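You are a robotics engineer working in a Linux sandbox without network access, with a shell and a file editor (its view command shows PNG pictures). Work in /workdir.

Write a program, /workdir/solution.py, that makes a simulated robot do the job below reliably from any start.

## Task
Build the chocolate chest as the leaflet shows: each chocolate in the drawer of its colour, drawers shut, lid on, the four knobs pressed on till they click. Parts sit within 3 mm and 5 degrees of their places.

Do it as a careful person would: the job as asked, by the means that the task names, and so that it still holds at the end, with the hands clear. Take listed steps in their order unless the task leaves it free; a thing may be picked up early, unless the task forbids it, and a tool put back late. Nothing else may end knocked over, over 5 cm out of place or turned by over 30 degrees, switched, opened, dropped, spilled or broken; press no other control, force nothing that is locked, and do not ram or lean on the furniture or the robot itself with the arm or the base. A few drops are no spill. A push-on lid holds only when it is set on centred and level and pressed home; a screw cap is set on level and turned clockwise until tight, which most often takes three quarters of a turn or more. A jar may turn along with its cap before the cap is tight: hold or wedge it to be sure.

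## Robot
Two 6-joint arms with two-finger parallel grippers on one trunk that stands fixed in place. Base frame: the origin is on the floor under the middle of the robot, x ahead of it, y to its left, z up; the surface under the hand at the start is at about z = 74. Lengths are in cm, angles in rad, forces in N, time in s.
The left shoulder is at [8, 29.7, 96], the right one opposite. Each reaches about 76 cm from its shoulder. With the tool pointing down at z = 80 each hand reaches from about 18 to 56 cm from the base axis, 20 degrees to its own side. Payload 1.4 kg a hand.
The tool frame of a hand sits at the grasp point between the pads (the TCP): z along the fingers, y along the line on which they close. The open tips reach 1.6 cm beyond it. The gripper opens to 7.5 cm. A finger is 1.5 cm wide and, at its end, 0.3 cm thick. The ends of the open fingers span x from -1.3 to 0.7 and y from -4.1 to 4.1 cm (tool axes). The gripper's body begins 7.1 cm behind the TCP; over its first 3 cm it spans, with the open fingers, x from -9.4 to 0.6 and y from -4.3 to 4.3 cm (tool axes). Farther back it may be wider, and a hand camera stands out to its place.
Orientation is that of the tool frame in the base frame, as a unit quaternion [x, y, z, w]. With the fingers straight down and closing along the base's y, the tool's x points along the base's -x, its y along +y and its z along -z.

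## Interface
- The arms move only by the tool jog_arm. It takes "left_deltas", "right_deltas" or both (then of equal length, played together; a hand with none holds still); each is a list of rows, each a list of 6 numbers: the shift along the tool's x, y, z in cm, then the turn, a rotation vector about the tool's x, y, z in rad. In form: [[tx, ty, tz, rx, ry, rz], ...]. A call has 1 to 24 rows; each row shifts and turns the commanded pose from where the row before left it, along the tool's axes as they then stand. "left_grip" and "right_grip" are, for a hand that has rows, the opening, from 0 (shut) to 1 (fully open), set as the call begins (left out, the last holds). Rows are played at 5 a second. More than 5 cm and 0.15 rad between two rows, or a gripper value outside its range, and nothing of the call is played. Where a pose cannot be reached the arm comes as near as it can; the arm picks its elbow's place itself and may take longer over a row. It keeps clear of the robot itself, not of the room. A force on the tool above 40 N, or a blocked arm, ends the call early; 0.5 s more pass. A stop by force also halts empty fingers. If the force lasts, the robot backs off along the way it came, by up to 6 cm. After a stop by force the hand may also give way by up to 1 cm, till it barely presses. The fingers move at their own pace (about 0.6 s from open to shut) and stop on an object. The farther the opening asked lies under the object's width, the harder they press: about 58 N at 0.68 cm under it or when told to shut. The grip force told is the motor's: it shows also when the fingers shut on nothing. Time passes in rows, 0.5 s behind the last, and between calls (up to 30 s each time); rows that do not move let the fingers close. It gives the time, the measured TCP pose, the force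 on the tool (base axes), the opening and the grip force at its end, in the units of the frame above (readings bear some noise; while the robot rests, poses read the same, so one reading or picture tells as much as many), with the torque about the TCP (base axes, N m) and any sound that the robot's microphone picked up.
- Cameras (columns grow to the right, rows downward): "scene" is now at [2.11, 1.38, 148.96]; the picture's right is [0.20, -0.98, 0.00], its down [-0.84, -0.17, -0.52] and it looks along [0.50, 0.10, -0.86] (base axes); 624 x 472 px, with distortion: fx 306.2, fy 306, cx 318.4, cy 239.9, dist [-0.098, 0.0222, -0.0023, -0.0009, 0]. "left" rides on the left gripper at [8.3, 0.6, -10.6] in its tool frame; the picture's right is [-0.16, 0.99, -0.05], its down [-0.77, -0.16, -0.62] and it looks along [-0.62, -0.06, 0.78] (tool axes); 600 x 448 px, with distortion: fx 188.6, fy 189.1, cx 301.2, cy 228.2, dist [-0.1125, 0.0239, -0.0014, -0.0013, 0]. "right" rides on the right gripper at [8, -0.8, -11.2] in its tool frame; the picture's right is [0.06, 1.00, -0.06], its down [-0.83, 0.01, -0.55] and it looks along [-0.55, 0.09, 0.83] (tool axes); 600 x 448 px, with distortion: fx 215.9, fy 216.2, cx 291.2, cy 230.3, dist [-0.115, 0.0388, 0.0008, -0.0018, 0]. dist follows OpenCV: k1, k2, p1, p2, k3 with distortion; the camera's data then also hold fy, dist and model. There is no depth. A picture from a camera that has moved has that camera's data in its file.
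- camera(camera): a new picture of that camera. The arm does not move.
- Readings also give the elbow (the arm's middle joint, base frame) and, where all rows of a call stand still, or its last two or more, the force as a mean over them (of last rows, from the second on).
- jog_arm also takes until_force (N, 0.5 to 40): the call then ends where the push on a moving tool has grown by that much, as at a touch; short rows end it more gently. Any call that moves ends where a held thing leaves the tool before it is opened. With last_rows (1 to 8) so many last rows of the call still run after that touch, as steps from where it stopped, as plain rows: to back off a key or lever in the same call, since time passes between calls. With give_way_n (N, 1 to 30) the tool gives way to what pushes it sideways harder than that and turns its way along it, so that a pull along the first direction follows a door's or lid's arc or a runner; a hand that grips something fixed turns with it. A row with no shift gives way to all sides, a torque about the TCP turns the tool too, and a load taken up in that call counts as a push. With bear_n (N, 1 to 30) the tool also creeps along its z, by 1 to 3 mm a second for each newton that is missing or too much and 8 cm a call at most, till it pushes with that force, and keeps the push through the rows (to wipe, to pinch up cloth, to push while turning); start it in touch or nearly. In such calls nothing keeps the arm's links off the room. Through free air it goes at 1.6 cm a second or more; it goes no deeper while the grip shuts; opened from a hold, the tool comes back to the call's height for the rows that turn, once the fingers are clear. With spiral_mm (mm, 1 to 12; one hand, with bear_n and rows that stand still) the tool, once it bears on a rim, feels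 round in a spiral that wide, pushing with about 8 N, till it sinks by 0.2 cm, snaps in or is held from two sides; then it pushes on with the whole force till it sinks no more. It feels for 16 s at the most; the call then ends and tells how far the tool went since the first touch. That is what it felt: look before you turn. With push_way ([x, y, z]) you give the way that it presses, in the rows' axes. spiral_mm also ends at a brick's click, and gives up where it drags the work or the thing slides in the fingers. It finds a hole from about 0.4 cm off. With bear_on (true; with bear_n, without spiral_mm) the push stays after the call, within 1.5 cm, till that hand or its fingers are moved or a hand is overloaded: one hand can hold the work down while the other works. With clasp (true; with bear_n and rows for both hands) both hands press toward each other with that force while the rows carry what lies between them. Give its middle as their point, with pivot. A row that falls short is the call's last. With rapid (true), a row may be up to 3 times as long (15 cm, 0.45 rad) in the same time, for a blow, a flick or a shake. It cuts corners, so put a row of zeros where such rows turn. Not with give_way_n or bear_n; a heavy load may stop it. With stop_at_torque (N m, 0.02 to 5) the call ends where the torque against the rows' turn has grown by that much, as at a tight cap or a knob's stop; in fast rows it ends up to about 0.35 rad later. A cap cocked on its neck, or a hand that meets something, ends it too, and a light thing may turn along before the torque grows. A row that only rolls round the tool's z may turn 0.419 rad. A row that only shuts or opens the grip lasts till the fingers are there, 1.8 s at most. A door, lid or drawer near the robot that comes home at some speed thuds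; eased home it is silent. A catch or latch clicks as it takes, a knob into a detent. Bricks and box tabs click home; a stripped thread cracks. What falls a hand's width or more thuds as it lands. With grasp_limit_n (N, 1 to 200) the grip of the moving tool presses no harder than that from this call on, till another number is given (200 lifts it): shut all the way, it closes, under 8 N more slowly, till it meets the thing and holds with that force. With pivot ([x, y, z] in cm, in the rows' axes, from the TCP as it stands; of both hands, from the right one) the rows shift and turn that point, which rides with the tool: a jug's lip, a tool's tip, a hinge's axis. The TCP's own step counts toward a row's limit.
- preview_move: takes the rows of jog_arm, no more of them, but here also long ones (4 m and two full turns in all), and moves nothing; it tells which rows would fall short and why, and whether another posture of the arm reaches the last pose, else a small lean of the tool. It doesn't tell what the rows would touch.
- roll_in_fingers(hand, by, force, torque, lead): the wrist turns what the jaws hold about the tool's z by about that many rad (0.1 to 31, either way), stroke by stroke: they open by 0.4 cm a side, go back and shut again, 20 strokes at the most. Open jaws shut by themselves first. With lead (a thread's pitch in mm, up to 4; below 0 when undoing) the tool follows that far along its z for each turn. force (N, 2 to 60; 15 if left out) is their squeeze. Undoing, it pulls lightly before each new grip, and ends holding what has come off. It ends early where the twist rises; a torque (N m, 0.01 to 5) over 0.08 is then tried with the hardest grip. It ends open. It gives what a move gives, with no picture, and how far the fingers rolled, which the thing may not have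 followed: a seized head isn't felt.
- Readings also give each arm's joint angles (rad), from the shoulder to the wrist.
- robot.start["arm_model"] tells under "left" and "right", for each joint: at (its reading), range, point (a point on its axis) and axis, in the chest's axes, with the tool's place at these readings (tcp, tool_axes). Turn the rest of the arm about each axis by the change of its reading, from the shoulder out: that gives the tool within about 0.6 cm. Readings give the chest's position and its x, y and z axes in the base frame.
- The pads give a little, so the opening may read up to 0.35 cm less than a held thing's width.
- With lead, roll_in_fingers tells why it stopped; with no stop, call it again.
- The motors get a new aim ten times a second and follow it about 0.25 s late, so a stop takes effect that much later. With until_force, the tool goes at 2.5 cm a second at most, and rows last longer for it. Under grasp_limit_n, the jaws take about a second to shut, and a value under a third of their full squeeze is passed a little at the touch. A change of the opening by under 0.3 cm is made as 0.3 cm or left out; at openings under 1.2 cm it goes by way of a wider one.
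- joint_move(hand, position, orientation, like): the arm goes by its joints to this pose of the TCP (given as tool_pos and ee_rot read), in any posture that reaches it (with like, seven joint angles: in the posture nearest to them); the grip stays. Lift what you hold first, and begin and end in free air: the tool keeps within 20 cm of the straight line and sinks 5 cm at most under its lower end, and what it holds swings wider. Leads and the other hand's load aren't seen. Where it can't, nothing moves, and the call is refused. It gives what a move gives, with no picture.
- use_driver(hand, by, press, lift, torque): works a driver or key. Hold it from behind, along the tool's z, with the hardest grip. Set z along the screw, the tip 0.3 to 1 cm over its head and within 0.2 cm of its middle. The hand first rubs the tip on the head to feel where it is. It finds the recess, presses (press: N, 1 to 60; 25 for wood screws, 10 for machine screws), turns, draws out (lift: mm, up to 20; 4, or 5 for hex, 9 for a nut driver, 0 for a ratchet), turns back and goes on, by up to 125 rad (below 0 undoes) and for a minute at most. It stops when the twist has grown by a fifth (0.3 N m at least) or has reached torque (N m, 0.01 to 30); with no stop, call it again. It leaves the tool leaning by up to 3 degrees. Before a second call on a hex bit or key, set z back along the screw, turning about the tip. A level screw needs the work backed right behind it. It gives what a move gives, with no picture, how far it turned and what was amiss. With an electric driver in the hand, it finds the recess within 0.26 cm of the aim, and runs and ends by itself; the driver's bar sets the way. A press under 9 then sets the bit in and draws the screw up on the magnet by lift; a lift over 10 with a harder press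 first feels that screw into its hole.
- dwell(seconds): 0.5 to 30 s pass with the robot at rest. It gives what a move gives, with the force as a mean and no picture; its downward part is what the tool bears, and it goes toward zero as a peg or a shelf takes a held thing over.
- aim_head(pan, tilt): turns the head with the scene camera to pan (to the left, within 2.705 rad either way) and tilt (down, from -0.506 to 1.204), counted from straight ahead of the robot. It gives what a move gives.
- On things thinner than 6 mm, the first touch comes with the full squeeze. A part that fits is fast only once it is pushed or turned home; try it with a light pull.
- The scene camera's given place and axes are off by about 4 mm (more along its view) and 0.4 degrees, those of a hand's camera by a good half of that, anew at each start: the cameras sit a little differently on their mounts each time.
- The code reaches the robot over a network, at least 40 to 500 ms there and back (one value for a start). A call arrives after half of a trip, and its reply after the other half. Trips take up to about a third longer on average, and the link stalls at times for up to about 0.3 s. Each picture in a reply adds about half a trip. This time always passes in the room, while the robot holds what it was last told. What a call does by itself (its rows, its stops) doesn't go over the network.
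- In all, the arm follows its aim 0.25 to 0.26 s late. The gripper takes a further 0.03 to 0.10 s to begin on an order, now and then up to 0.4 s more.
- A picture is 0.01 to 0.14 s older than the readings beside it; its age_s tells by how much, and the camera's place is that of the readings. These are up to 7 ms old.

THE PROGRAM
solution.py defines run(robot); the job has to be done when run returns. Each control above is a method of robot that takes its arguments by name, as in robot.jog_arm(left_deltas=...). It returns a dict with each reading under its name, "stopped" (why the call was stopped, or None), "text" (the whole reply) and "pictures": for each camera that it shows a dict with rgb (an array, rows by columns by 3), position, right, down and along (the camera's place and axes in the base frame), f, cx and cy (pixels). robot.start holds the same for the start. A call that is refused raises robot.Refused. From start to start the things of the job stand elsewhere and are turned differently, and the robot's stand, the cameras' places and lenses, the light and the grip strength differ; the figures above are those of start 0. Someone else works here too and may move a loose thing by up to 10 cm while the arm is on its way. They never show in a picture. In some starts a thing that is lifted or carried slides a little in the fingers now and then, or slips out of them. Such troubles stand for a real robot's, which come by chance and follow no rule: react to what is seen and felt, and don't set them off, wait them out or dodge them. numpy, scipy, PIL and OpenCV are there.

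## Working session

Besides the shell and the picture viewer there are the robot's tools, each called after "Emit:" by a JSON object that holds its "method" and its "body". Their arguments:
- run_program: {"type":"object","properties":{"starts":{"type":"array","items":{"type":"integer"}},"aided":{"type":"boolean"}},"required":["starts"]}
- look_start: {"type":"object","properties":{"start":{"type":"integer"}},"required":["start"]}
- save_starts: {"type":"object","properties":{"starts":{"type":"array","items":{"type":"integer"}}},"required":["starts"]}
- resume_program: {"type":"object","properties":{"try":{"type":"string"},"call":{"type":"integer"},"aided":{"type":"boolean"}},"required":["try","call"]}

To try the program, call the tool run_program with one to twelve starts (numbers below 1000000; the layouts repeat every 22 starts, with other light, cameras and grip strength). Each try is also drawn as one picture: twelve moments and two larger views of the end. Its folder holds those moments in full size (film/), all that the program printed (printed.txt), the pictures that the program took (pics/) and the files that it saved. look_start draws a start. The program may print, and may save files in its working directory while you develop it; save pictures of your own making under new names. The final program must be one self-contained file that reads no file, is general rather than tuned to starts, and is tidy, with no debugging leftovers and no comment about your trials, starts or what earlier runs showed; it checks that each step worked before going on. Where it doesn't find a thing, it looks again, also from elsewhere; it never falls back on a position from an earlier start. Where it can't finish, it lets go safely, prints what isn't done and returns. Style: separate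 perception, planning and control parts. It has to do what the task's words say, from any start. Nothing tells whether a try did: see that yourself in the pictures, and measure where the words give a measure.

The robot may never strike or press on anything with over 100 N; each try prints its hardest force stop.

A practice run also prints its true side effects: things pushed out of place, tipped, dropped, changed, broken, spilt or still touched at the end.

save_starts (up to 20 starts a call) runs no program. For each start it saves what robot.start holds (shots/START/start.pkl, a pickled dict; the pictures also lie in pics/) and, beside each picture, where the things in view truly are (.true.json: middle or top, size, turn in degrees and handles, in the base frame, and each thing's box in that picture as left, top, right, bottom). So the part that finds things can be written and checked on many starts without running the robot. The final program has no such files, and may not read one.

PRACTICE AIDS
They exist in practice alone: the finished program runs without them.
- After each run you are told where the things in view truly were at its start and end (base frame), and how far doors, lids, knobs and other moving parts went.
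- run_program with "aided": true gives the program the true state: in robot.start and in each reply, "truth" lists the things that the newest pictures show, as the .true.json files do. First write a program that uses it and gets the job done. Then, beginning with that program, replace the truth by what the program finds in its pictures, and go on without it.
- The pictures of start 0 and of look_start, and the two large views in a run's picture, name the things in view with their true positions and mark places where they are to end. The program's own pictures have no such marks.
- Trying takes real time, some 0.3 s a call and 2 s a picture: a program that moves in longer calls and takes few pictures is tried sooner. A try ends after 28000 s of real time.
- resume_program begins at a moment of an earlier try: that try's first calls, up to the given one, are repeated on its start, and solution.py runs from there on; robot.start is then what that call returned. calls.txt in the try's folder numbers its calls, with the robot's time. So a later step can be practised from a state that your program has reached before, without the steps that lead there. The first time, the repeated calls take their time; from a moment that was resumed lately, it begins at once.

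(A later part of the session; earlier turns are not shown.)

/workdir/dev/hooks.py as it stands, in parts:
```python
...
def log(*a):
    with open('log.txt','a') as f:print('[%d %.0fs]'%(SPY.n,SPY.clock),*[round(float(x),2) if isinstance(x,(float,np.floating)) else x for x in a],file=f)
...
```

Emit:
{"method": "run_program", "body": {"starts": [21,2,7]}}

```text
start 21: the program ran to its end; ended at 278 s after 177 calls; force stops 0; side effects: none; picture: runs/028_start21/film.png
truly, at the start (base frame, cm): chest carcass middle [48.7, 11.6, 78.2], turned -117.0 degrees; gold divider middle [56.2, 46.8, 76.2], turned -4.0 degrees; white shelf insert middle [39.6, -20.1, 75.8], turned 7.0 degrees; gold bow lid middle [33.3, 41.7, 75.5], turned -116.0 degrees; green paper drawer middle [46.1, 27.3, 75.5], turned -108.0 degrees; green foil chocolate middle [40.6, 11.3, 75.1], turned 118.0 degrees; blue paper drawer middle [43.8, 34.8, 75.5], turned -79.0 degrees; blue foil chocolate middle [54.4, -15.7, 75.1], turned 165.0 degrees; purple paper drawer middle [62.6, 17.3, 75.5], turned -56.0 degrees; purple foil chocolate middle [37.5, 14.8, 75.1], turned 1.0 degrees; red paper drawer middle [35.6, 28.5, 75.5], turned -121.0 degrees; red foil chocolate middle [48.0, -12.1, 75.1], turned 115.0 degrees; gold drawer knob middle [61.4, 10.4, 74.9], turned -105.0 degrees; gold drawer knob middle [60.1, -4.8, 74.9], turned 3.0 degrees; gold drawer knob middle [63.5, 5.3, 74.9], turned -6.0 degrees; gold drawer knob middle [51.5, -6.5, 74.9], turned 81.0 degrees
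truly, at the end (base frame, cm): chest carcass middle [39.8, -4.0, 78.2], turned -135.0 degrees; gold divider middle [38.3, 0.4, 74.9], turned 134.0 degrees; white shelf insert middle [39.6, -20.1, 75.8], turned 7.0 degrees; green paper drawer middle [46.1, 27.3, 75.5], turned -108.0 degrees; green foil chocolate middle [40.6, 11.3, 75.1], turned 118.0 degrees; blue foil chocolate middle [54.4, -15.7, 75.1], turned 165.0 degrees; purple paper drawer middle [62.6, 17.3, 75.5], turned -56.0 degrees; purple foil chocolate middle [37.5, 14.8, 75.1], turned 1.0 degrees; red paper drawer middle [35.6, 28.5, 75.5], turned -121.0 degrees; red foil chocolate middle [48.0, -12.1, 75.1], turned 115.0 degrees; gold drawer knob middle [61.4, 10.4, 74.9], turned -105.0 degrees; gold drawer knob middle [63.5, 5.3, 74.9], turned -6.0 degrees; large white cake slice middle [38.8, -59.1, 77.1], turned -140.0 degrees; large pink cake slice middle [38.4, -73.3, 77.1], turned -94.0 degrees; large pink cake slice middle [48.4, -65.0, 77.1], turned -94.0 degrees; large white cake slice middle [47.8, -73.9, 77.1], turned -94.0 degrees
the divider is not in the hand; trying again
the divider is not where it was; trying again
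the divider is not where it was; trying again
the divider could not be fitted
cpu 16 calls 177

start 2: the program ran to its end; ended at 768 s after 597 calls; force stops 0; side effects: red sweet is still touched; picture: runs/028_start2/film.png
truly, at the start (base frame, cm): chest carcass middle [49.2, 29.1, 77.5], turned -82.0 degrees; gold divider middle [45.5, 61.9, 75.5], turned 13.0 degrees; white shelf insert middle [20.1, 56.0, 75.1], turned 124.0 degrees; gold bow lid middle [40.7, 4.4, 74.8], turned -176.0 degrees; blue paper drawer middle [60.0, 43.4, 74.8], turned -105.0 degrees; blue foil chocolate middle [61.0, 27.8, 74.3], turned -60.0 degrees; green paper drawer middle [40.9, 38.6, 74.8], turned 116.0 degrees; green foil chocolate middle [53.7, -16.6, 74.3], turned 156.0 degrees; purple paper drawer middle [54.7, 51.8, 74.8], turned -101.0 degrees; purple foil chocolate middle [55.0, -1.6, 74.3], turned 27.0 degrees; red paper drawer middle [34.5, 46.2, 74.8], turned 58.0 degrees; red foil chocolate middle [57.3, 13.8, 74.3], turned 149.0 degrees; gold drawer knob middle [40.1, 31.7, 74.1], turned -40.0 degrees; gold drawer knob middle [62.0, -0.7, 74.1], turned 135.0 degrees; gold drawer knob middle [58.3, 33.5, 74.1], turned 172.0 degrees; gold drawer knob middle [54.3, -11.4, 74.1], turned 109.0 degrees
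truly, at the end (base frame, cm): chest carcass middle [41.7, -1.8, 77.5], turned -133.0 degrees; gold divider middle [41.9, -2.0, 75.7], turned -133.0 degrees; white shelf insert middle [41.9, -2.0, 79.1], turned 47.0 degrees; gold bow lid middle [32.1, 22.2, 74.8], turned 180.0 degrees; blue paper drawer middle [43.3, 0.6, 75.6], turned -133.0 degrees; green paper drawer middle [39.6, -3.8, 75.6], turned -133.0 degrees; purple paper drawer middle [43.6, 0.4, 79.1], turned -133.0 degrees; purple foil chocolate middle [55.0, -1.6, 74.3], turned 27.0 degrees; red paper drawer middle [39.2, -3.3, 79.1], turned -133.0 degrees; red foil chocolate middle [39.7, -3.8, 80.4], turned 124.0 degrees; gold drawer knob middle [62.0, -0.7, 74.1], turned 135.0 degrees
ck0:131 ck1:187 ck2:246 ck3:299 ck4:336 ck5:398 ck6:458 ck7:492 the red chocolate has shifted in the hand; trying again
the red chocolate has shifted in the hand; trying again
the red chocolate has shifted in the hand; trying again
the red chocolate could not be fitted
cpu 49 calls 597

start 7: the program ran to its end; ended at 893 s after 620 calls; force stops 0; side effects: none; picture: runs/028_start7/film.png
truly, at the start (base frame, cm): chest carcass middle [52.0, 2.1, 77.9], turned -84.0 degrees; gold divider middle [55.8, 44.7, 75.8], turned 6.0 degrees; white shelf insert middle [39.9, 48.0, 75.3], turned -94.0 degrees; gold bow lid middle [52.5, -20.0, 75.0], turned 136.0 degrees; green paper drawer middle [46.7, 20.3, 75.1], turned -91.0 degrees; green foil chocolate middle [64.5, -17.7, 74.5], turned 70.0 degrees; purple paper drawer middle [50.3, 31.9, 75.1], turned -61.0 degrees; purple foil chocolate middle [67.0, 25.5, 74.5], turned -118.0 degrees; red paper drawer middle [37.2, 26.2, 75.1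], turned -71.0 degrees; red foil chocolate middle [55.3, 27.6, 74.5], turned -19.0 degrees; blue paper drawer middle [57.6, 19.6, 75.1], turned -61.0 degrees; blue foil chocolate middle [72.0, -5.8, 74.5], turned -136.0 degrees; gold drawer knob middle [42.7, 0.0, 74.3], turned -146.0 degrees; gold drawer knob middle [63.2, 6.2, 74.3], turned 38.0 degrees; gold drawer knob middle [60.4, 10.6, 74.3], turned -90.0 degrees; gold drawer knob middle [45.9, 11.7, 74.3], turned -17.0 degrees
truly, at the end (base frame, cm): chest carcass middle [42.2, -2.8, 77.9], turned -133.0 degrees; gold divider middle [42.3, -2.9, 76.0], turned -133.0 degrees; white shelf insert middle [42.3, -2.9, 79.6], turned -133.0 degrees; gold bow lid middle [52.5, -20.0, 75.0], turned 136.0 degrees; green paper drawer middle [44.2, -0.4, 75.9], turned -133.0 degrees; green foil chocolate middle [44.2, -0.7, 75.7], turned 72.0 degrees; purple paper drawer middle [40.0, -4.9, 75.9], turned -133.0 degrees; purple foil chocolate middle [40.1, -5.2, 75.7], turned 141.0 degrees; red paper drawer middle [44.2, -0.4, 79.7], turned -133.0 degrees; red foil chocolate middle [55.3, 27.6, 74.5], turned -19.0 degrees; blue paper drawer middle [39.9, -5.0, 79.7], turned -133.0 degrees; blue foil chocolate middle [72.0, -5.8, 74.5], turned -136.0 degrees; gold drawer knob middle [30.7, 15.6, 74.3], turned -115.0 degrees; gold drawer knob middle [63.2, 6.2, 74.3], turned 38.0 degrees; gold drawer knob middle [60.4, 10.6, 74.3], turned -90.0 degrees; gold drawer knob middle [45.9, 11.7, 74.3], turned -18.0 degrees
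ck0:144 ck1:182 ck2:224 ck3:254 ck4:292 the shelf does not go in; trying again
ck5:502 ck6:537 the red drawer does not shut; trying again
the red drawer does not shut; trying again
the red drawer does not shut; trying again
the red drawer could not be fitted
cpu 52 calls 620
```

```bash
cd /workdir; cat > tools/lg.sh <<'E'
#!/bin/bash
# lg.sh RUN from to [g]
f=$(ls -d /workdir/runs/$1* | head -1)/log.txt
awk -v a=$2 -v b=$3 '{n=substr($1,2)+0} n>=a&&n<=b' $f | if [ "$4" = g ]; then cat; elif [ "$4" = s ]; then grep -v ' glide \| look '; else grep -v ' glide '; fi | sed -E 's/ [0-9]+s\]/]/; s/-0\.( |\])/0\1/g; s/([0-9])\.( |\])/\1\2/g; s/  */ /g; s/\[ /[/g; s/ \]/]/g; s/chocolate/choc/g' | cut -c1-200
E
chmod +x tools/lg.sh; tools/lg.sh 028_start21 60 177; echo; tools/lg.sh 028_start2/ 490 560
```

```text
[65] look r [0.7 0.9 -0.2 0.3 -0.1 0.1] 7 | carcass 1 0.87 0.90 0.59 [0.3 -0.1 0 0 0 0.1]
[65] PICK divider left faces [0 -1.2 2.7] 42 0 at [56 47] -1
[72] look l [1.5 -0.7 0.8 0.1 0.2 0.3] 1 | divider 1 0.87 0.97 0.85 [0.5 -0.5 -0.4 -1.1 0.9 -2.3]
[74] look l [0.2 -0.2 0.2 0 0 0] 1 | divider 1 0.97 0.94 0.99 [0.1 0 0 -0.1 -0.1 -0.2]
[77] gap 0.28 of 0.26 51.4 force [0.97 0.09 -0.52]
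[79] look l [0 0 0 0 0 0] 0 | divider unseen
[84] look l [-0.1 0.4 -0.3 0 0 0.1] 5 | divider unseen | carcass 1 0.88 0.95 0.94 [-0.1 -0.1 0 0 0 0]
[87] look r [0.8 0.7 0.4 0 0 0.1] 7 | divider 1 0.95 0.95 0.87 [0 3.8 0.7 1.1 0 0] | carcass 1 0.96 0.79 0.68 [0 0 0 0 0 0]
[94] look l [-1.1 0.2 0 0 0 0.1] 4 | divider unseen | carcass 1 0.86 0.96 0.96 [0 0 0 0 0 0]
[96] look l [-0.6 0.1 -0.3 0.1 -0.1 -0.1] 4 | divider unseen | carcass 1 0.84 0.95 0.96 [0 0 0 0 0 0]
[99] look l [0 0.1 -0.2 0.1 0 0] 4 | divider unseen | carcass 1 0.84 0.96 0.95 [0 0 0 0 0 0]
[99] STEER divider [-0.3 4.1] True [0.1 -0.6 0.1] [-0.1 -0.6 0] F [0 0 -1]
[101] look l [-0.1 0.2 0.1 0 0 0.1] 4 | divider unseen | carcass 1 0.85 0.98 0.93 [0 0 0 0 0 0]
[101] STEER divider [-0.3 2.9] True [0.1 0.7 1.8] [-0.1 0.7 1.8] F [0 0 0]
[103] look l [-0.1 0.2 -0.2 0.1 0 0] 4 | divider unseen | carcass 1 0.89 0.96 0.85 [0 0 0 0 0 0]
[103] STEER divider [-0.25 0.6] True [0.3 -0.8 0.4] [0.4 -0.8 0.6] F [0 1 1]
[105] look l [0.1 0.1 -0.2 0.1 0 0] 4 | divider unseen | carcass 1 0.90 0.95 0.85 [0 0 0 0 0 0]
[105] STEER divider [0.1 0.5] True [0.3 -1.8 -0.6] [0.2 -1.8 0.1] F [0 -1 0]
[107] look l [-0.2 0.1 -0.2 0.1 0 0] 4 | divider unseen | carcass 1 0.90 0.97 0.86 [0 0 0 0 0 0]
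[109] look l [-0.1 0.2 0 0 0 0] 4 | divider unseen | carcass 1 0.90 0.96 0.86 [0 0 0 0 0 0]
[109] STEER divider [0.1 -0.2] False [0.5 0.8 4.3] [0.1 0.8 4.1] F [-2 2 3]
[111] look l [-0.6 -0.1 0.1 0 -0.2 0] 5 | divider unseen | carcass 1 0.88 0.97 0.92 [0 0 0 0 0 0]
[114] look r [0.5 0.1 0.1 0 0 0.1] 7 | divider 1 0.95 0.95 0.86 [0 -3.3 1.1 -4.3 0 0] | carcass 1 0.94 0.80 0.81 [0 0 0 0 0 0]
[117] STOP stopped in row 6 (left hand): the held thing left the tool; the commanded pose is now the measured one
[117] RELAX left [-1 30 -22 -29 -1 11]
[119] look l [-0.5 0.1 -0.2 0.1 -0.1 0] 4 | divider unseen | carcass 1 0.81 0.91 0.96 [0 0 0 0 0 0]
[119] PRINT the divider is not in the hand; trying again
[125] SURVEY missing ['divider']
[126] SURVEY missing ['divider']
[129] look l [-0.2 0.1 -0.2 -0.1 0 -0.1] 6
[132] look l [0.6 0.4 0.4 -0.3 0 0] 7
[135] look l [1.2 0.8 -0.2 -0.2 0 0.1] 7
[138] look l [0.2 0.2 0.3 -0.2 0.1 0.1] 7
[143] look r [1.1 0.6 0.5 -0.2 -0.2 -0.1] 6
[143] PICK divider left faces [0 1.2 2.7] 20 0 at [38 0] 71
[149] look l [-0.3 -0.3 0.7 -0.1 0.1 0] 6 | divider 0 0.20 0.84 0.97 [0 0 0 0 0 0]
[149] PRINT the divider is not where it was; trying again
[153] SURVEY missing ['divider']
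[154] SURVEY missing ['divider']
[157] look l [-0.1 0.1 0 -0.1 0 0] 6
[160] look l [-0.1 0 0.2 -0.1 0 0] 7
[163] look l [0.4 0.2 -0.2 -0.1 0 0] 7
[166] look l [0.1 0 0.4 -0.1 0 0] 7
[171] look r [0.9 0.4 0 -0.1 -0.2 0] 6
[171] PICK divider left faces [0 1.2 2.7] 20 0 at [38 0] 72
[177] look l [-0.2 -0.3 0.4 0 0 0.1] 6 | divider 0 0.15 0.85 0.93 [0 0 0 0 0 0]
[177] PRINT the divider is not where it was; trying again
[177] PRINT the divider could not be fitted
awk: fatal: cannot open file `/workdir/runs/028_start2/calls.txt/log.txt' for reading: Not a directory
```

```bash
cd /workdir && tools/lg.sh 028_start2 470 545; echo;  tools/lg.sh 028_start7 292 400 s;  tools/lg.sh 028_start7 560 590
```

```text
[470] look l [0 -0.1 -0.1 0 0 0] 2 | purple drawer 1 0.95 0.95 0.99 [0.1 0.3 0 -0.3 0 0]
[475] look l [0.3 -0.2 -0.3 0.1 0 0.1] 5 | purple drawer 1 0.91 0.97 0.99 [0 0.1 -0.1 0 0 0] | carcass 1 0.71 0.67 0.23 [0 0 0 0 0 0]
[477] look l [0.3 -0.1 -0.2 0 0 0.1] 5 | purple drawer 1 0.91 0.98 0.99 [0 0 0 0 0 0] | carcass 1 0.80 0.73 0.26 [0 0 0 0 0 0]
[477] STEER purple drawer [-7.3 0.35] True [0.2 -0.6 -1] [0 -0.8 -0.4] F [0 1 0]
[479] look l [0.3 0.1 -0.1 0 0 0.1] 5 | purple drawer 1 0.96 0.97 0.99 [0 0 0 0 0 0] | carcass 1 0.83 0.69 0.28 [0 0 0 0 0 0]
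[479] STEER purple drawer [-5.8 0.25] True [0.1 1.4 1] [-0.2 1.1 0.6] F [-1 0 1]
[481] look l [0.3 -0.1 -0.4 0.1 -0.1 0.1] 5 | purple drawer 1 0.82 0.99 0.99 [0 0 0 0 0 0] | carcass 1 0.78 0.77 0.29 [0 0 0 0 0 0]
[481] STEER purple drawer [-2.6 0.05] True [0 1 1.4] [-0.5 0.5 1.5] F [0 0 1]
[484] look l [0.3 0.4 0 -0.1 -0.1 0.1] 5 | purple drawer 1 0.94 0.98 1.00 [-0.7 -0.4 1.5 0.6 0.1 0] | carcass 1 0.87 0.78 0.33 [0 0 0 0 0 0]
[484] INSERTED purple drawer [-0.7 -24 1.6 0.6 0.1 0]
[491] look l [0.3 0 -0.2 0 -0.1 0.1] 6 | purple drawer 1 0.80 0.97 0.96 [-0.4 1.1 0.1 -0.2 0 -0.4] | carcass 1 0.77 0.80 0.34 [0 0 0 0 0 0]
[491] SHUT purple drawer [-0.4 1.1 0.1 -0.2 0 -0.4]
[492] CHECKPOINT 7
[492] PICK red choc left round [0 0 1.55] 20 0 at [57 14] -3
[497] look l [0.1 -0.3 0.2 0 0 0.1] 5 | red choc 1 1.00 0.92 1.00 [0 0 0 0 0 0.1]
[499] look l [0.3 0.1 0 0 -0.1 0.1] 5 | red choc 1 1.00 0.95 1.00 [0 0 0 0 0 0.1]
[501] gap 2.48 of 2.55 4.0 force [-0.67 0.1 0.18]
[503] look l [0 -0.5 0.1 0.1 0 -0.1] 5 | red choc 1 1.00 0.96 0.97 [1.1 -0.4 0.3 0.1 0.9 0]
[508] look l [0 0.3 -0.5 0.1 0 0.1] 8 | red choc 1 1.00 1.00 0.97 [0.2 -0.1 -0.4 0 0 0] | carcass 1 0.92 0.85 0.28 [0 0 0 0 0 0]
[512] look l [-0.5 -0.2 -0.1 0.1 0 0] 8 | red choc 1 0.78 1.00 0.97 [0.1 0 -0.3 0 -0.1 0] | carcass 1 0.86 0.90 0.27 [0 0 0 0 0 0]
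[512] STEER red choc [0 3.4] True [0.3 -0.2 -0.1] [0.3 -0.2 -0.1] F [0 0 0]
[517] look l [-0.2 0.1 -0.2 0 0 0.1] 7 | red choc 0 0.38 1.00 0.94 [0 0 0 0 0 0] | carcass 1 0.83 0.88 0.29 [0 0 0 0 0 0]
[517] PRINT the red choc has shifted in the hand; trying again
[517] SETDOWN red choc [46 16] 0
[522] look l [-0.3 0.1 0.2 0 0 0] 4 | red choc 1 1.00 0.95 0.97 [0.5 -0.2 -0.2 0.1 0.5 0]
[529] look l [0 0.2 0.4 0 0 0] 4 | red choc 1 1.00 0.97 1.00 [-1.1 0.5 0 0 0 0]
[532] SURVEY missing []
[532] PICK red choc left round [0 0 1.55] 10 0 at [46 16] 0
[535] look l [0 0.3 0.1 -0.1 0 -0.1] 6 | red choc 1 1.00 0.90 1.00 [-0.1 0 0 0 0 0]
[537] look l [-0.1 0 0.1 0 0 0.1] 4 | red choc 1 1.00 0.93 1.00 [0 0 0 0 0 0]
[540] gap 2.48 of 2.55 5.5 force [-0.17 0 0.5]
[542] look l [-0.2 -0.1 -0.2 0.1 0.1 -0.1] 5 | red choc 1 1.00 0.97 0.95 [0.6 -0.2 -0.5 0.1 0.1 0]

[292] CHECKPOINT 4
[292] PICK shelf left middle [0 0 2.4] 15 0 at [39 49] 87
[307] gap 0.63 of 0.72 58.1 force [-0.42 -0.69 0.13]
[334] STEER shelf [-0.35 5.55] True [-0.2 0.1 0.2] [-0.5 -0.3 1.3] F [1 -1 0]
[338] STEER shelf [-0.35 4.4] True [0 -0.1 -1.2] [-0.1 -0.1 0.2] F [-1 1 0]
[340] STEER shelf [0.15 4.35] True [0 -1 -1.7] [-0.1 -1.2 -0.3] F [0 -1 0]
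[342] STEER shelf [0.15 3.2] True [0.1 -0.8 1.4] [0.1 -0.6 3.3] F [0 -1 0]
[346] STEER shelf [0 -0.2] False [0.2 0.5 3] [0.3 0.6 4.7] F [-2 1 2]
[367] STEER shelf [-0.35 5.55] False [-0.8 0 -3.8] [-1.2 -0.6 -2.9] F [0 0 0]
[371] STEER shelf [-0.35 5.55] True [0.1 -0.5 0] [0.5 0.3 1.1] F [0 2 0]
[375] STEER shelf [-0.35 4.4] False [-0.1 -0.9 3.5] [0.1 -0.5 4.6] F [-1 1 0]
[394] STEER shelf [-0.35 5.55] True [-0.5 -1.1 -2.7] [-0.1 -0.1 -1] F [0 0 -1]
[396] STEER shelf [-0.35 4.4] True [-0.5 1 -0.9] [-0.4 1.2 0.4] F [1 -1 -1]
[398] STEER shelf [0.15 4.35] True [-0.5 -1.6 -1.3] [-0.2 -1 0.9] F [2 -2 0]
[400] STEER shelf [0.15 3.2] True [-0.7 -1.9 0.7] [-0.2 -0.8 2.6] F [1 1 -1]
[560] look l [0.6 0.2 0.1 0 0 0.1] 5 | red drawer 1 0.91 0.95 0.81 [0 0 0 0 0 0] | carcass 1 0.85 0.95 0.48 [0 0 0 0 0 0]
[560] STEER red drawer [-5.8 0.25] True [-0.1 1.2 -0.3] [-0.1 1.2 -0.6] F [-1 1 0]
[562] look l [0.6 0 0.4 0 0 0.1] 3 | red drawer 1 0.89 0.96 0.67 [0 0 0 0 0 0] | carcass 1 0.90 0.99 0.45 [0 0 0 0 0 0]
[562] STEER red drawer [-2.6 0.05] True [0.1 -3 0.3] [0.2 -2.9 0.5] F [-1 1 0]
[565] look l [0.6 -0.2 0 0 0.1 0.1] 4 | red drawer 1 0.81 0.93 0.80 [0.6 1.2 0.4 -1.2 -0.3 0.2] | carcass 1 0.91 0.94 0.40 [0 0 0 0 0 0]
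[565] INSERTED red drawer [0.6 -27.8 0.4 -1.2 -0.3 0.2]
[573] look l [0.7 -0.1 -0.4 0.1 0.2 0] 6 | red drawer 1 0.82 0.94 0.95 [-0.4 -3.9 1.6 -0.2 0.2 0.1] | carcass 1 0.79 0.73 0.34 [0 0 0 0 0 0]
[577] look l [-0.5 0.1 -0.1 0 -0.1 -0.1] 6 | red drawer 1 0.81 0.94 0.95 [-0.3 -3.6 1.5 -0.2 0.2 -0.2] | carcass 1 0.79 0.68 0.34 [0 0 0 0 0 0]
[581] look l [-0.2 0.1 -0.3 0 0.1 -0.1] 6 | red drawer 1 0.88 0.93 0.96 [-0.4 -4 1.6 -0.2 0.3 0] | carcass 1 0.79 0.76 0.32 [0 0 0 0 0 0]
[582] PRINT the red drawer does not shut; trying again
[587] SURVEY missing []
```

```bash
cd /workdir && ls && wc -l src/*.py && cat src/a_geometry.py src/b_solids.py src/c_models.py
```

```text
__pycache__
ck
dev
pics
runs
shots
solution.py
src
start0
tmp
tools
   213 src/a_geometry.py
    77 src/b_solids.py
   115 src/c_models.py
   245 src/d_picture.py
   200 src/e_belief.py
   242 src/f_tracker.py
   177 src/g_search.py
   316 src/h_planning.py
    83 src/i_ways.py
   217 src/j_control.py
   253 src/k_skills.py
    96 src/l_fitting.py
    64 src/m_job.py
  2298 total
"""Build the chocolate chest with two soft arms.

The file has five parts: geometry, models, perception, planning and control, followed by
the job itself. Lengths are in cm, angles in rad, poses are 4 x 4 matrices.
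"""
import itertools
import math
from functools import lru_cache
from types import SimpleNamespace

import cv2
import numpy as np
from scipy.spatial import ConvexHull
from scipy.spatial.transform import Rotation

cv2.setNumThreads(1)

# =============================================================================
# Geometry and arm kinematics
# =============================================================================

X, Y, Z = np.eye(3)
QUARTER = math.pi / 2
rad = math.radians
norm = np.linalg.norm


def rot_x(a):
    c, s = math.cos(a), math.sin(a)
    return np.array([[1, 0, 0], [0, c, -s], [0, s, c]])


def rot_y(a):
    c, s = math.cos(a), math.sin(a)
    return np.array([[c, 0, s], [0, 1, 0], [-s, 0, c]])


def rot_z(a):
    c, s = math.cos(a), math.sin(a)
    return np.array([[c, -s, 0], [s, c, 0], [0, 0, 1]])


def skew(v):
    return np.array([[0, -v[2], v[1]], [v[2], 0, -v[0]], [-v[1], v[0], 0]])


def rot_exp(v):
    angle = norm(v)
    if angle < 1e-9:
        return np.eye(3) + skew(v)
    k = skew(np.asarray(v) / angle)
    return np.eye(3) + math.sin(angle) * k + (1 - math.cos(angle)) * k @ k


def rot_log(R):
    v = np.array([R[2, 1] - R[1, 2], R[0, 2] - R[2, 0], R[1, 0] - R[0, 1]]) / 2
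    sin, cos = norm(v), (np.trace(R) - 1) / 2
    if sin < 1e-6:
        return v if cos > 0 else cv2.Rodrigues(np.ascontiguousarray(R))[0].ravel()
    return v * math.atan2(sin, cos) / sin


def pose(p=(0, 0, 0), R=None):
    T = np.eye(4)
    T[:3, 3] = p
    if R is not None:
        T[:3, :3] = R
    return T


def inv(T):
    return pose(-T[:3, 3] @ T[:3, :3], T[:3, :3].T)


def apply(T, points):
    return np.asarray(points) @ T[:3, :3].T + T[:3, 3]


def shifted(T, offset):
    return pose(T[:3, 3] + offset, T[:3, :3])


def twist(d):
    """The pose that shifts by d[:3] and turns by the rotation vector d[3:]."""
    return pose(d[:3], rot_exp(d[3:]))


def untwist(T):
    return np.concatenate([T[:3, 3], rot_log(T[:3, :3])])


def adjoint(T):
    """Carries a small twist from the frame T into the frame that T is given in."""
    A = np.zeros((6, 6))
    A[:3, :3] = A[3:, 3:] = T[:3, :3]
    A[:3, 3:] = skew(T[:3, 3]) @ T[:3, :3]
    return A


def separation(A, B):
    """Distance and angle between two poses."""
    d = untwist(inv(A) @ B)
    return norm(d[:3]), norm(d[3:])


def straight(A, B, step, turn=0.12):
    """Poses on the straight way from A (left out) to B."""
    d = untwist(inv(A) @ B)
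    count = int(max(norm(d[:3]) / step, norm(d[3:]) / turn)) + 1
    return [A @ twist(d * (i + 1) / count) for i in range(count)]


def yaw_of(T):
    return math.atan2(T[1, 0], T[0, 0])


def tilt_of(T):
    return math.acos(min(1.0, max(-1.0, T[2, 2])))


def wrap(angle, period=2 * math.pi):
    return (angle + period / 2) % period - period / 2


def unit(v):
    return v / np.maximum(norm(v, axis=-1, keepdims=True), 1e-12)


HANDS = ("left", "right")
ARM_BASE = {"left": np.array([6.0, 30.0, 96.0]), "right": np.array([6.0, -30.0, 96.0])}
TOOL_DOWN = np.diag([-1.0, 1.0, -1.0])
WRIST_IN_TOOL = np.array([-4.4, 0.0, -16.63])
SHOULDER_OFFSET, UPPER_ARM, FOREARM, WRIST_DROP = 2.0, 26.4, np.array([24.5, 0.0, 6.0]), 7.4
JOINT_LOW = np.array([-2.5, -1.536, -1.536, -3.106, -1.536, -2.059])
JOINT_HIGH = np.array([2.5, 2.059, 1.483, -0.035, 1.536, 2.059])


def other(hand):
    return HANDS[1 - HANDS.index(hand)]


def chain(hand, q):
    """The tool pose, and a point and the axis of each joint."""
    R0 = rot_z(q[0])
    shoulder = ARM_BASE[hand] + R0[:, 0] * SHOULDER_OFFSET
    elbow = shoulder + R0 @ rot_y(q[1])[:, 2] * UPPER_ARM
    knuckle = elbow + R0 @ rot_y(q[1] + q[2]) @ FOREARM
    R3 = R0 @ rot_y(q[1] + q[2] + q[3])
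    wrist = knuckle - R3[:, 2] * WRIST_DROP
    R = R3 @ rot_x(q[4]) @ rot_z(q[5]) @ TOOL_DOWN
    points = np.array([ARM_BASE[hand], shoulder, elbow, knuckle, wrist, wrist])
    axes = np.array([Z, R0[:, 1], R0[:, 1], R0[:, 1], R3[:, 0], -R[:, 2]])
    return pose(wrist - R @ WRIST_IN_TOOL, R), points, axes


def forward(hand, q):
    return chain(hand, q)[0]


def jacobian(hand, q):
    """Shift and turn of the TCP (base axes) for a turn of each joint."""
    T, points, axes = chain(hand, q)
    return np.vstack([np.cross(axes, T[:3, 3] - points).T, axes.T])


def read_joints(hand, reply):
    """The six joint angles, counted alike for both arms and refined by the finer tool reading."""
    sign, angles = -1 if hand == "left" else 1, reply[hand + "_joint angles"]
    q = np.array([sign * angles[0], angles[1], angles[3] - QUARTER, angles[4] - QUARTER,
                  sign * (QUARTER - angles[5]), -sign * angles[6]])
    T, told = forward(hand, q), Rotation.from_quat(reply[hand + "_ee_rot"]).as_matrix()
    weights = np.array([0.05] * 3 + [0.8] * 3)
    error = np.r_[reply[hand + "_tool_pos"] - T[:3, 3], rot_log(told @ T[:3, :3].T)] * weights
    J = jacobian(hand, q) * weights[:, None]
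    return q + np.linalg.solve(J.T @ J + np.eye(6), J.T @ error)


def gravity_torques(hand, q):
    """The load of the arm's own weight on each joint, in N m."""
    T, p, axes = chain(hand, q)
    centres = np.vstack([(p[:4] + p[1:5]) / 2, p[4], apply(T, (-3.5, 0, -10))])
    weights = np.outer([0, 12.8, 9.8, 4.4, 3.9, 7.8], -Z)
    return np.array([np.cross(centres[j:] - p[j], weights[j:]).sum(axis=0) @ axes[j]
                     for j in range(6)]) / 100


def inverse(hand, T, margin=0.0):
    """Joint angles for a tool pose, or None if they are not `margin` inside their ranges."""
    w = T[:3, 3] + T[:3, :3] @ WRIST_IN_TOOL - ARM_BASE[hand]
    q0 = math.atan2(w[1], w[0])
    M = rot_z(-q0) @ T[:3, :3] @ TOOL_DOWN
    pitch = math.atan2(M[0, 2], M[2, 2])
    x = math.hypot(w[0], w[1]) - SHOULDER_OFFSET + WRIST_DROP * math.sin(pitch)
    z = w[2] + WRIST_DROP * math.cos(pitch)
    fore = math.hypot(FOREARM[0], FOREARM[2])
    cos = (x * x + z * z - UPPER_ARM ** 2 - fore ** 2) / (2 * UPPER_ARM * fore)
    if abs(cos) > 1:
        return None
    bend = math.acos(cos)
    q1 = math.atan2(x, z) - math.atan2(fore * math.sin(bend), UPPER_ARM + fore * cos)
    q2 = bend - math.pi / 2 + math.atan2(FOREARM[2], FOREARM[0])
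    q = np.array([q0, q1, q2, pitch - q1 - q2, math.asin(min(1.0, max(-1.0, -M[1, 2]))),
                  math.atan2(M[1, 0], M[1, 1])])
    return q if joint_room(q) > margin else None


def joint_room(q):
    return min((q - JOINT_LOW).min(), (JOINT_HIGH - q).min())


def tool_axes(heading, pitch=0.0, roll=0.0):
    """Fingers down, camera looking toward `heading`; `pitch` swings the fingers ahead."""
    return rot_z(heading) @ rot_x(roll) @ rot_y(-pitch) @ TOOL_DOWN


# =============================================================================
# Models: every thing is a set of coloured convex solids
# =============================================================================

COLOURS = ("table", "white", "pink", "gold", "red", "green", "blue", "purple", "wood", "black",
           "brown", "unknown")
COLOUR = {name: i for i, name in enumerate(COLOURS)}
FLAVOURS = ("red", "green", "blue", "purple")
MAX_PLANES = 14


def solid(colour, corners, planes, edges=(), is_round=False, traced=True):
    padding = np.tile([0.0, 0.0, 0.0, -1e3], (MAX_PLANES - len(planes), 1))
    return SimpleNamespace(colour=COLOUR[colour], corners=corners, edges=edges, is_round=is_round,
                           planes=np.vstack([planes, padding]), traced=traced)


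def box(colour, xs, ys, zs, traced=True):
    spans = np.sort(np.array([xs, ys, zs], float), axis=1)
    corners = np.array(list(itertools.product(*spans)))
    planes = np.vstack([np.c_[-np.eye(3), spans[:, 0]], np.c_[np.eye(3), -spans[:, 1]]])
    edges = [(i, i | bit) for bit in (4, 2, 1) for i in range(8) if not i & bit]
    return solid(colour, corners, planes, edges, traced=traced)


def turned(colour, profile, frame=np.eye(4), traced=True):
    """A convex body of revolution about the frame's z; `profile` lists (radius, height)."""
    angles = np.arange(32) * math.pi / 16
    circle = np.c_[np.cos(angles), np.sin(angles), 0 * angles]
    corners = np.vstack([circle * r + Z * h for r, h in profile])
    normals = np.vstack([circle[::4], unit(circle[2::8] + Z), Z, -Z]) @ frame[:3, :3].T
    corners = apply(frame, corners)
    planes = np.c_[normals, -(corners @ normals.T).max(axis=0)]
    return solid(colour, corners, planes, is_round=True, traced=traced)


def hull(colour, corners, traced=False):
    corners = np.array(corners, float)
    shell = ConvexHull(corners)
    faces = np.unique(shell.equations.round(5), axis=0)
    on_face = abs(corners @ faces[:, :3].T + faces[:, 3]) < 1e-3
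    edges = [(i, j) for i, j in itertools.combinations(range(len(corners)), 2)
             if (on_face[i] & on_face[j]).sum() > 1]
    return solid(colour, corners, faces, edges, traced=traced)


class Shape:
    """Solids packed into arrays, with points strewn along their edges."""

    def __init__(self, solids, step=0.35):
        self.solids = solids
        self.planes = np.array([s.planes for s in solids])
        self.colours = np.array([s.colour for s in solids])
        self.traced = np.array([s.traced for s in solids])
        self.is_round = np.array([s.is_round for s in solids])
        self.boxes = np.array([list(itertools.product(*zip(s.corners.min(0), s.corners.max(0))))
                               for s in solids])
        self.low, self.high = self.boxes.min(axis=(0, 1)), self.boxes.max(axis=(0, 1))
        self.middle, self.radius = (self.low + self.high) / 2, norm(self.high - self.low) / 2
        rows = []
        for index, s in enumerate(solids):
            for i, j in s.edges:
                span = s.corners[j] - s.corners[i]
                count = int(norm(span) / step)
                rows += [[*(s.corners[i] + span * (k + 0.5) / count), *unit(span), index]
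                         for k in range(count)]
        rows = np.array(rows).reshape(-1, 7)
        self.points, self.tangents, self.owner = rows[:, :3], rows[:, 3:6], rows[:, 6].astype(int)
        skin = np.vstack([s.corners[::1 + s.is_round] for s in solids] + [self.points])
        self.skin = skin[np.sort(np.unique((skin / 0.13).round(), axis=0, return_index=True)[1])]


def moved_planes(planes, T, scale=1.0):
    normals = planes[..., :3] @ T[:3, :3].T
    return np.concatenate([normals, (planes[..., 3] * scale - normals @ T[:3, 3])[..., None]], -1)


# The parts at scale 1. Each has its origin in the middle of its foot and its front toward -y.

def carcass_solids():
    side, wall, front, back, floor, rail, ledge, top = 6.15, 6.47, -3.38, 3.5, 0.79, 1.45, 4.24, 9.04
    solids = [box("white", (-7.49, 7.49), (-4.62, 4.62), (0, floor)),
              box("pink", (-wall, wall), (back, 3.82), (floor, top)),
              box("white", (-0.39, 0.39), (front, -3.14), (floor, rail))]
    for s in (-1, 1):
        solids += [box("pink", (s * side, s * wall), (front, back), (floor, top)),
                   box("white", (s * 5.9, s * side), (front, back), (floor, ledge), traced=False),
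                   box("pink", (s * 5.93, s * side), (front, -3.13), (ledge, 8.6), traced=False),
                   box("white", (s * 0.18, s * 0.39), (-3.14, back), (floor, rail)),
                   box("white", (s * 0.18, s * 0.39), (2.7, back), (rail, ledge))]
        solids += [box("white", (s * wall, s * (wall + 0.015)), (y, y + 1.25), (floor, top - 0.01))
                   for y in -2.79 + 2.367 * np.arange(3)]
    return solids + [box("white", (x, x + 1.25), (3.82, 3.835), (floor, top - 0.01))
                     for x in -5.56 + 2.467 * np.arange(5)]


def drawer_solids(colour):
    return [box(colour, (-2.666, 2.666), (-3.385, -3.065), (0, 3.29)),
            box(colour, (-2.666, 2.666), (3.185, 3.385), (0, 3.29)),
            box(colour, (-2.666, -2.46), (-3.065, 3.185), (0, 3.29)),
            box(colour, (2.46, 2.666), (-3.065, 3.185), (0, 3.29)),
            box(colour, (-2.46, 2.46), (-3.065, 3.185), (0, 0.3), traced=False),
            turned("gold", [(0.2, 0), (0.2, 0.25), (0.2, 0.5)], PEG),
            turned("brown", [(1.73, 0.3), (1.73, 1.01)], pose((0, 0.06, 0)), traced=False)]


def shelf_solids():
    return [box("white", (-6.08, 6.08), (-3.21, 3.21), (0, 0.26)),
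            box("white", (-0.36, 0.36), (-3.21, 3.21), (0.26, 3.8)),
            box("white", (-6.08, -5.87), (-3.21, 3.21), (0.26, 3.8)),
            box("white", (5.87, 6.08), (-3.21, 3.21), (0.26, 3.8))]


def lid_solids():
    return [box("pink", (-6.86, 6.86), (-4.0, 4.0), (0, 1.1)),
            box("gold", (-6.87, 6.87), (-0.7, 0.7), (0, 1.11)),
            box("gold", (-0.7, 0.7), (-4.01, 4.01), (0, 1.11)),
            turned("gold", [(2.2, 1.1), (2.2, 2.2), (1.5, 3.1)], traced=False)]


def stand_solids():
    return [box("wood", (-2.0, 2.0), (-4.5, 4.5), (0, STAND_FLOOR), traced=False),
            box("wood", (-0.5, -0.2), (-3.8, 3.8), (STAND_FLOOR, 1.8), traced=False),
            box("wood", (0.2, 0.5), (-3.8, 3.8), (STAND_FLOOR, 1.8), traced=False)]


@lru_cache(maxsize=None)
def shape_of(kind, flavour=None):
    if kind == "drawer":
        return Shape(drawer_solids(flavour))
    if kind == "chocolate":
        return Shape([turned(flavour, [(1.33, 0), (1.36, 0.75), (1.36, 1.5), (1.19, 1.89),
                                       (0.76, 2.17), (0.1, 2.27)])])
    if kind == "knob":
        return Shape([turned("gold", [(0.73, 0), (0.733, 0.43), (0.73, 0.86)]),
                      turned("gold", [(0.85, 0.86), (0.853, 1.27), (0.85, 1.68), (0.47, 1.79),
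                                      (0.05, 1.84)])])
    if kind == "divider":
        return Shape([box("gold", (-0.14, 0.14), (-3.22, 3.22), (0, 3.44))])
    return Shape({"carcass": carcass_solids, "shelf": shelf_solids, "lid": lid_solids,
                  "stand": stand_solids}[kind]())


MAIN_COLOUR = {"carcass": "pink", "lid": "pink", "shelf": "white", "divider": "gold", "knob": "gold"}
STAND_FLOOR = 0.65
MAT = 0.09
PEG = pose((0, -3.385, 1.69), rot_x(math.pi / 2))
CUP = pose((0, 0.06, 0.3))
SEATS = {"divider": pose((0, 0.18, 0.79)), "shelf": pose((0, 0.18, 4.24)),
         "lid": pose((0, 0.22, 8.2))}
BAYS = [pose((x, 0.08, z)) for z in (0.79, 4.5) for x in (-3.13, 3.13)]

# The robot. A finger is given by cuts across it: z, its span in x, and its thickness at both edges.

PAD_MIDDLE = -0.05
FINGER_TIP = 1.6
FINGER_CUTS = ((FINGER_TIP, -0.62, 0.5, 0.2, 0.26), (-1.2, -2.6, 0.55, 0.45, 0.82),
               (-4.8, -5.6, 0.6, 1.6, 2.33), (-7.1, -9.2, 0.6, 2.4, 2.5))


def finger_solids(gap, side):
    rings = [[(x, PAD_MIDDLE + side * (gap / 2 + y), z)
              for x, thick in ((x0, t0), (x1, t1)) for y in (0, thick)]
             for z, x0, x1, t0, t1 in FINGER_CUTS]
    return [hull("black", lower + upper, traced=i == 0)
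            for i, (lower, upper) in enumerate(zip(rings, rings[1:]))]


@lru_cache(maxsize=None)
def gripper_shape(gap):
    return Shape(finger_solids(gap, -1) + finger_solids(gap, 1) + [
        box("black", (-9.4, 0.8), (-4.6, 4.6), (-10.1, -6.6), traced=False),
        box("black", (-8.2, -0.6), (-3.8, 3.8), (-20, -10.1), traced=False)])


@lru_cache(maxsize=None)
def link_shape(length, radius):
    return Shape([turned("unknown", [(radius, -3.5), (radius, length + 3.5)], traced=False)])


CAMERA_SHAPE = Shape([box("black", (-1.7, 1.7), (-1.7, 1.7), (-3.3, -0.1), traced=False)], 1.0)


def link_poses(hand, q):
    """The arm's links as cylinders, each with its pose."""
    points = chain(hand, q)[1]
    for a, b, radius in ((1, 2, 5.0), (2, 3, 5.5), (3, 4, 5.5)):
        span = points[b] - points[a]
        axes = rot_z(math.atan2(span[1], span[0])) @ rot_y(math.acos(unit(span)[2]))
        yield link_shape(round(norm(span)), radius), pose(points[a], axes)
```

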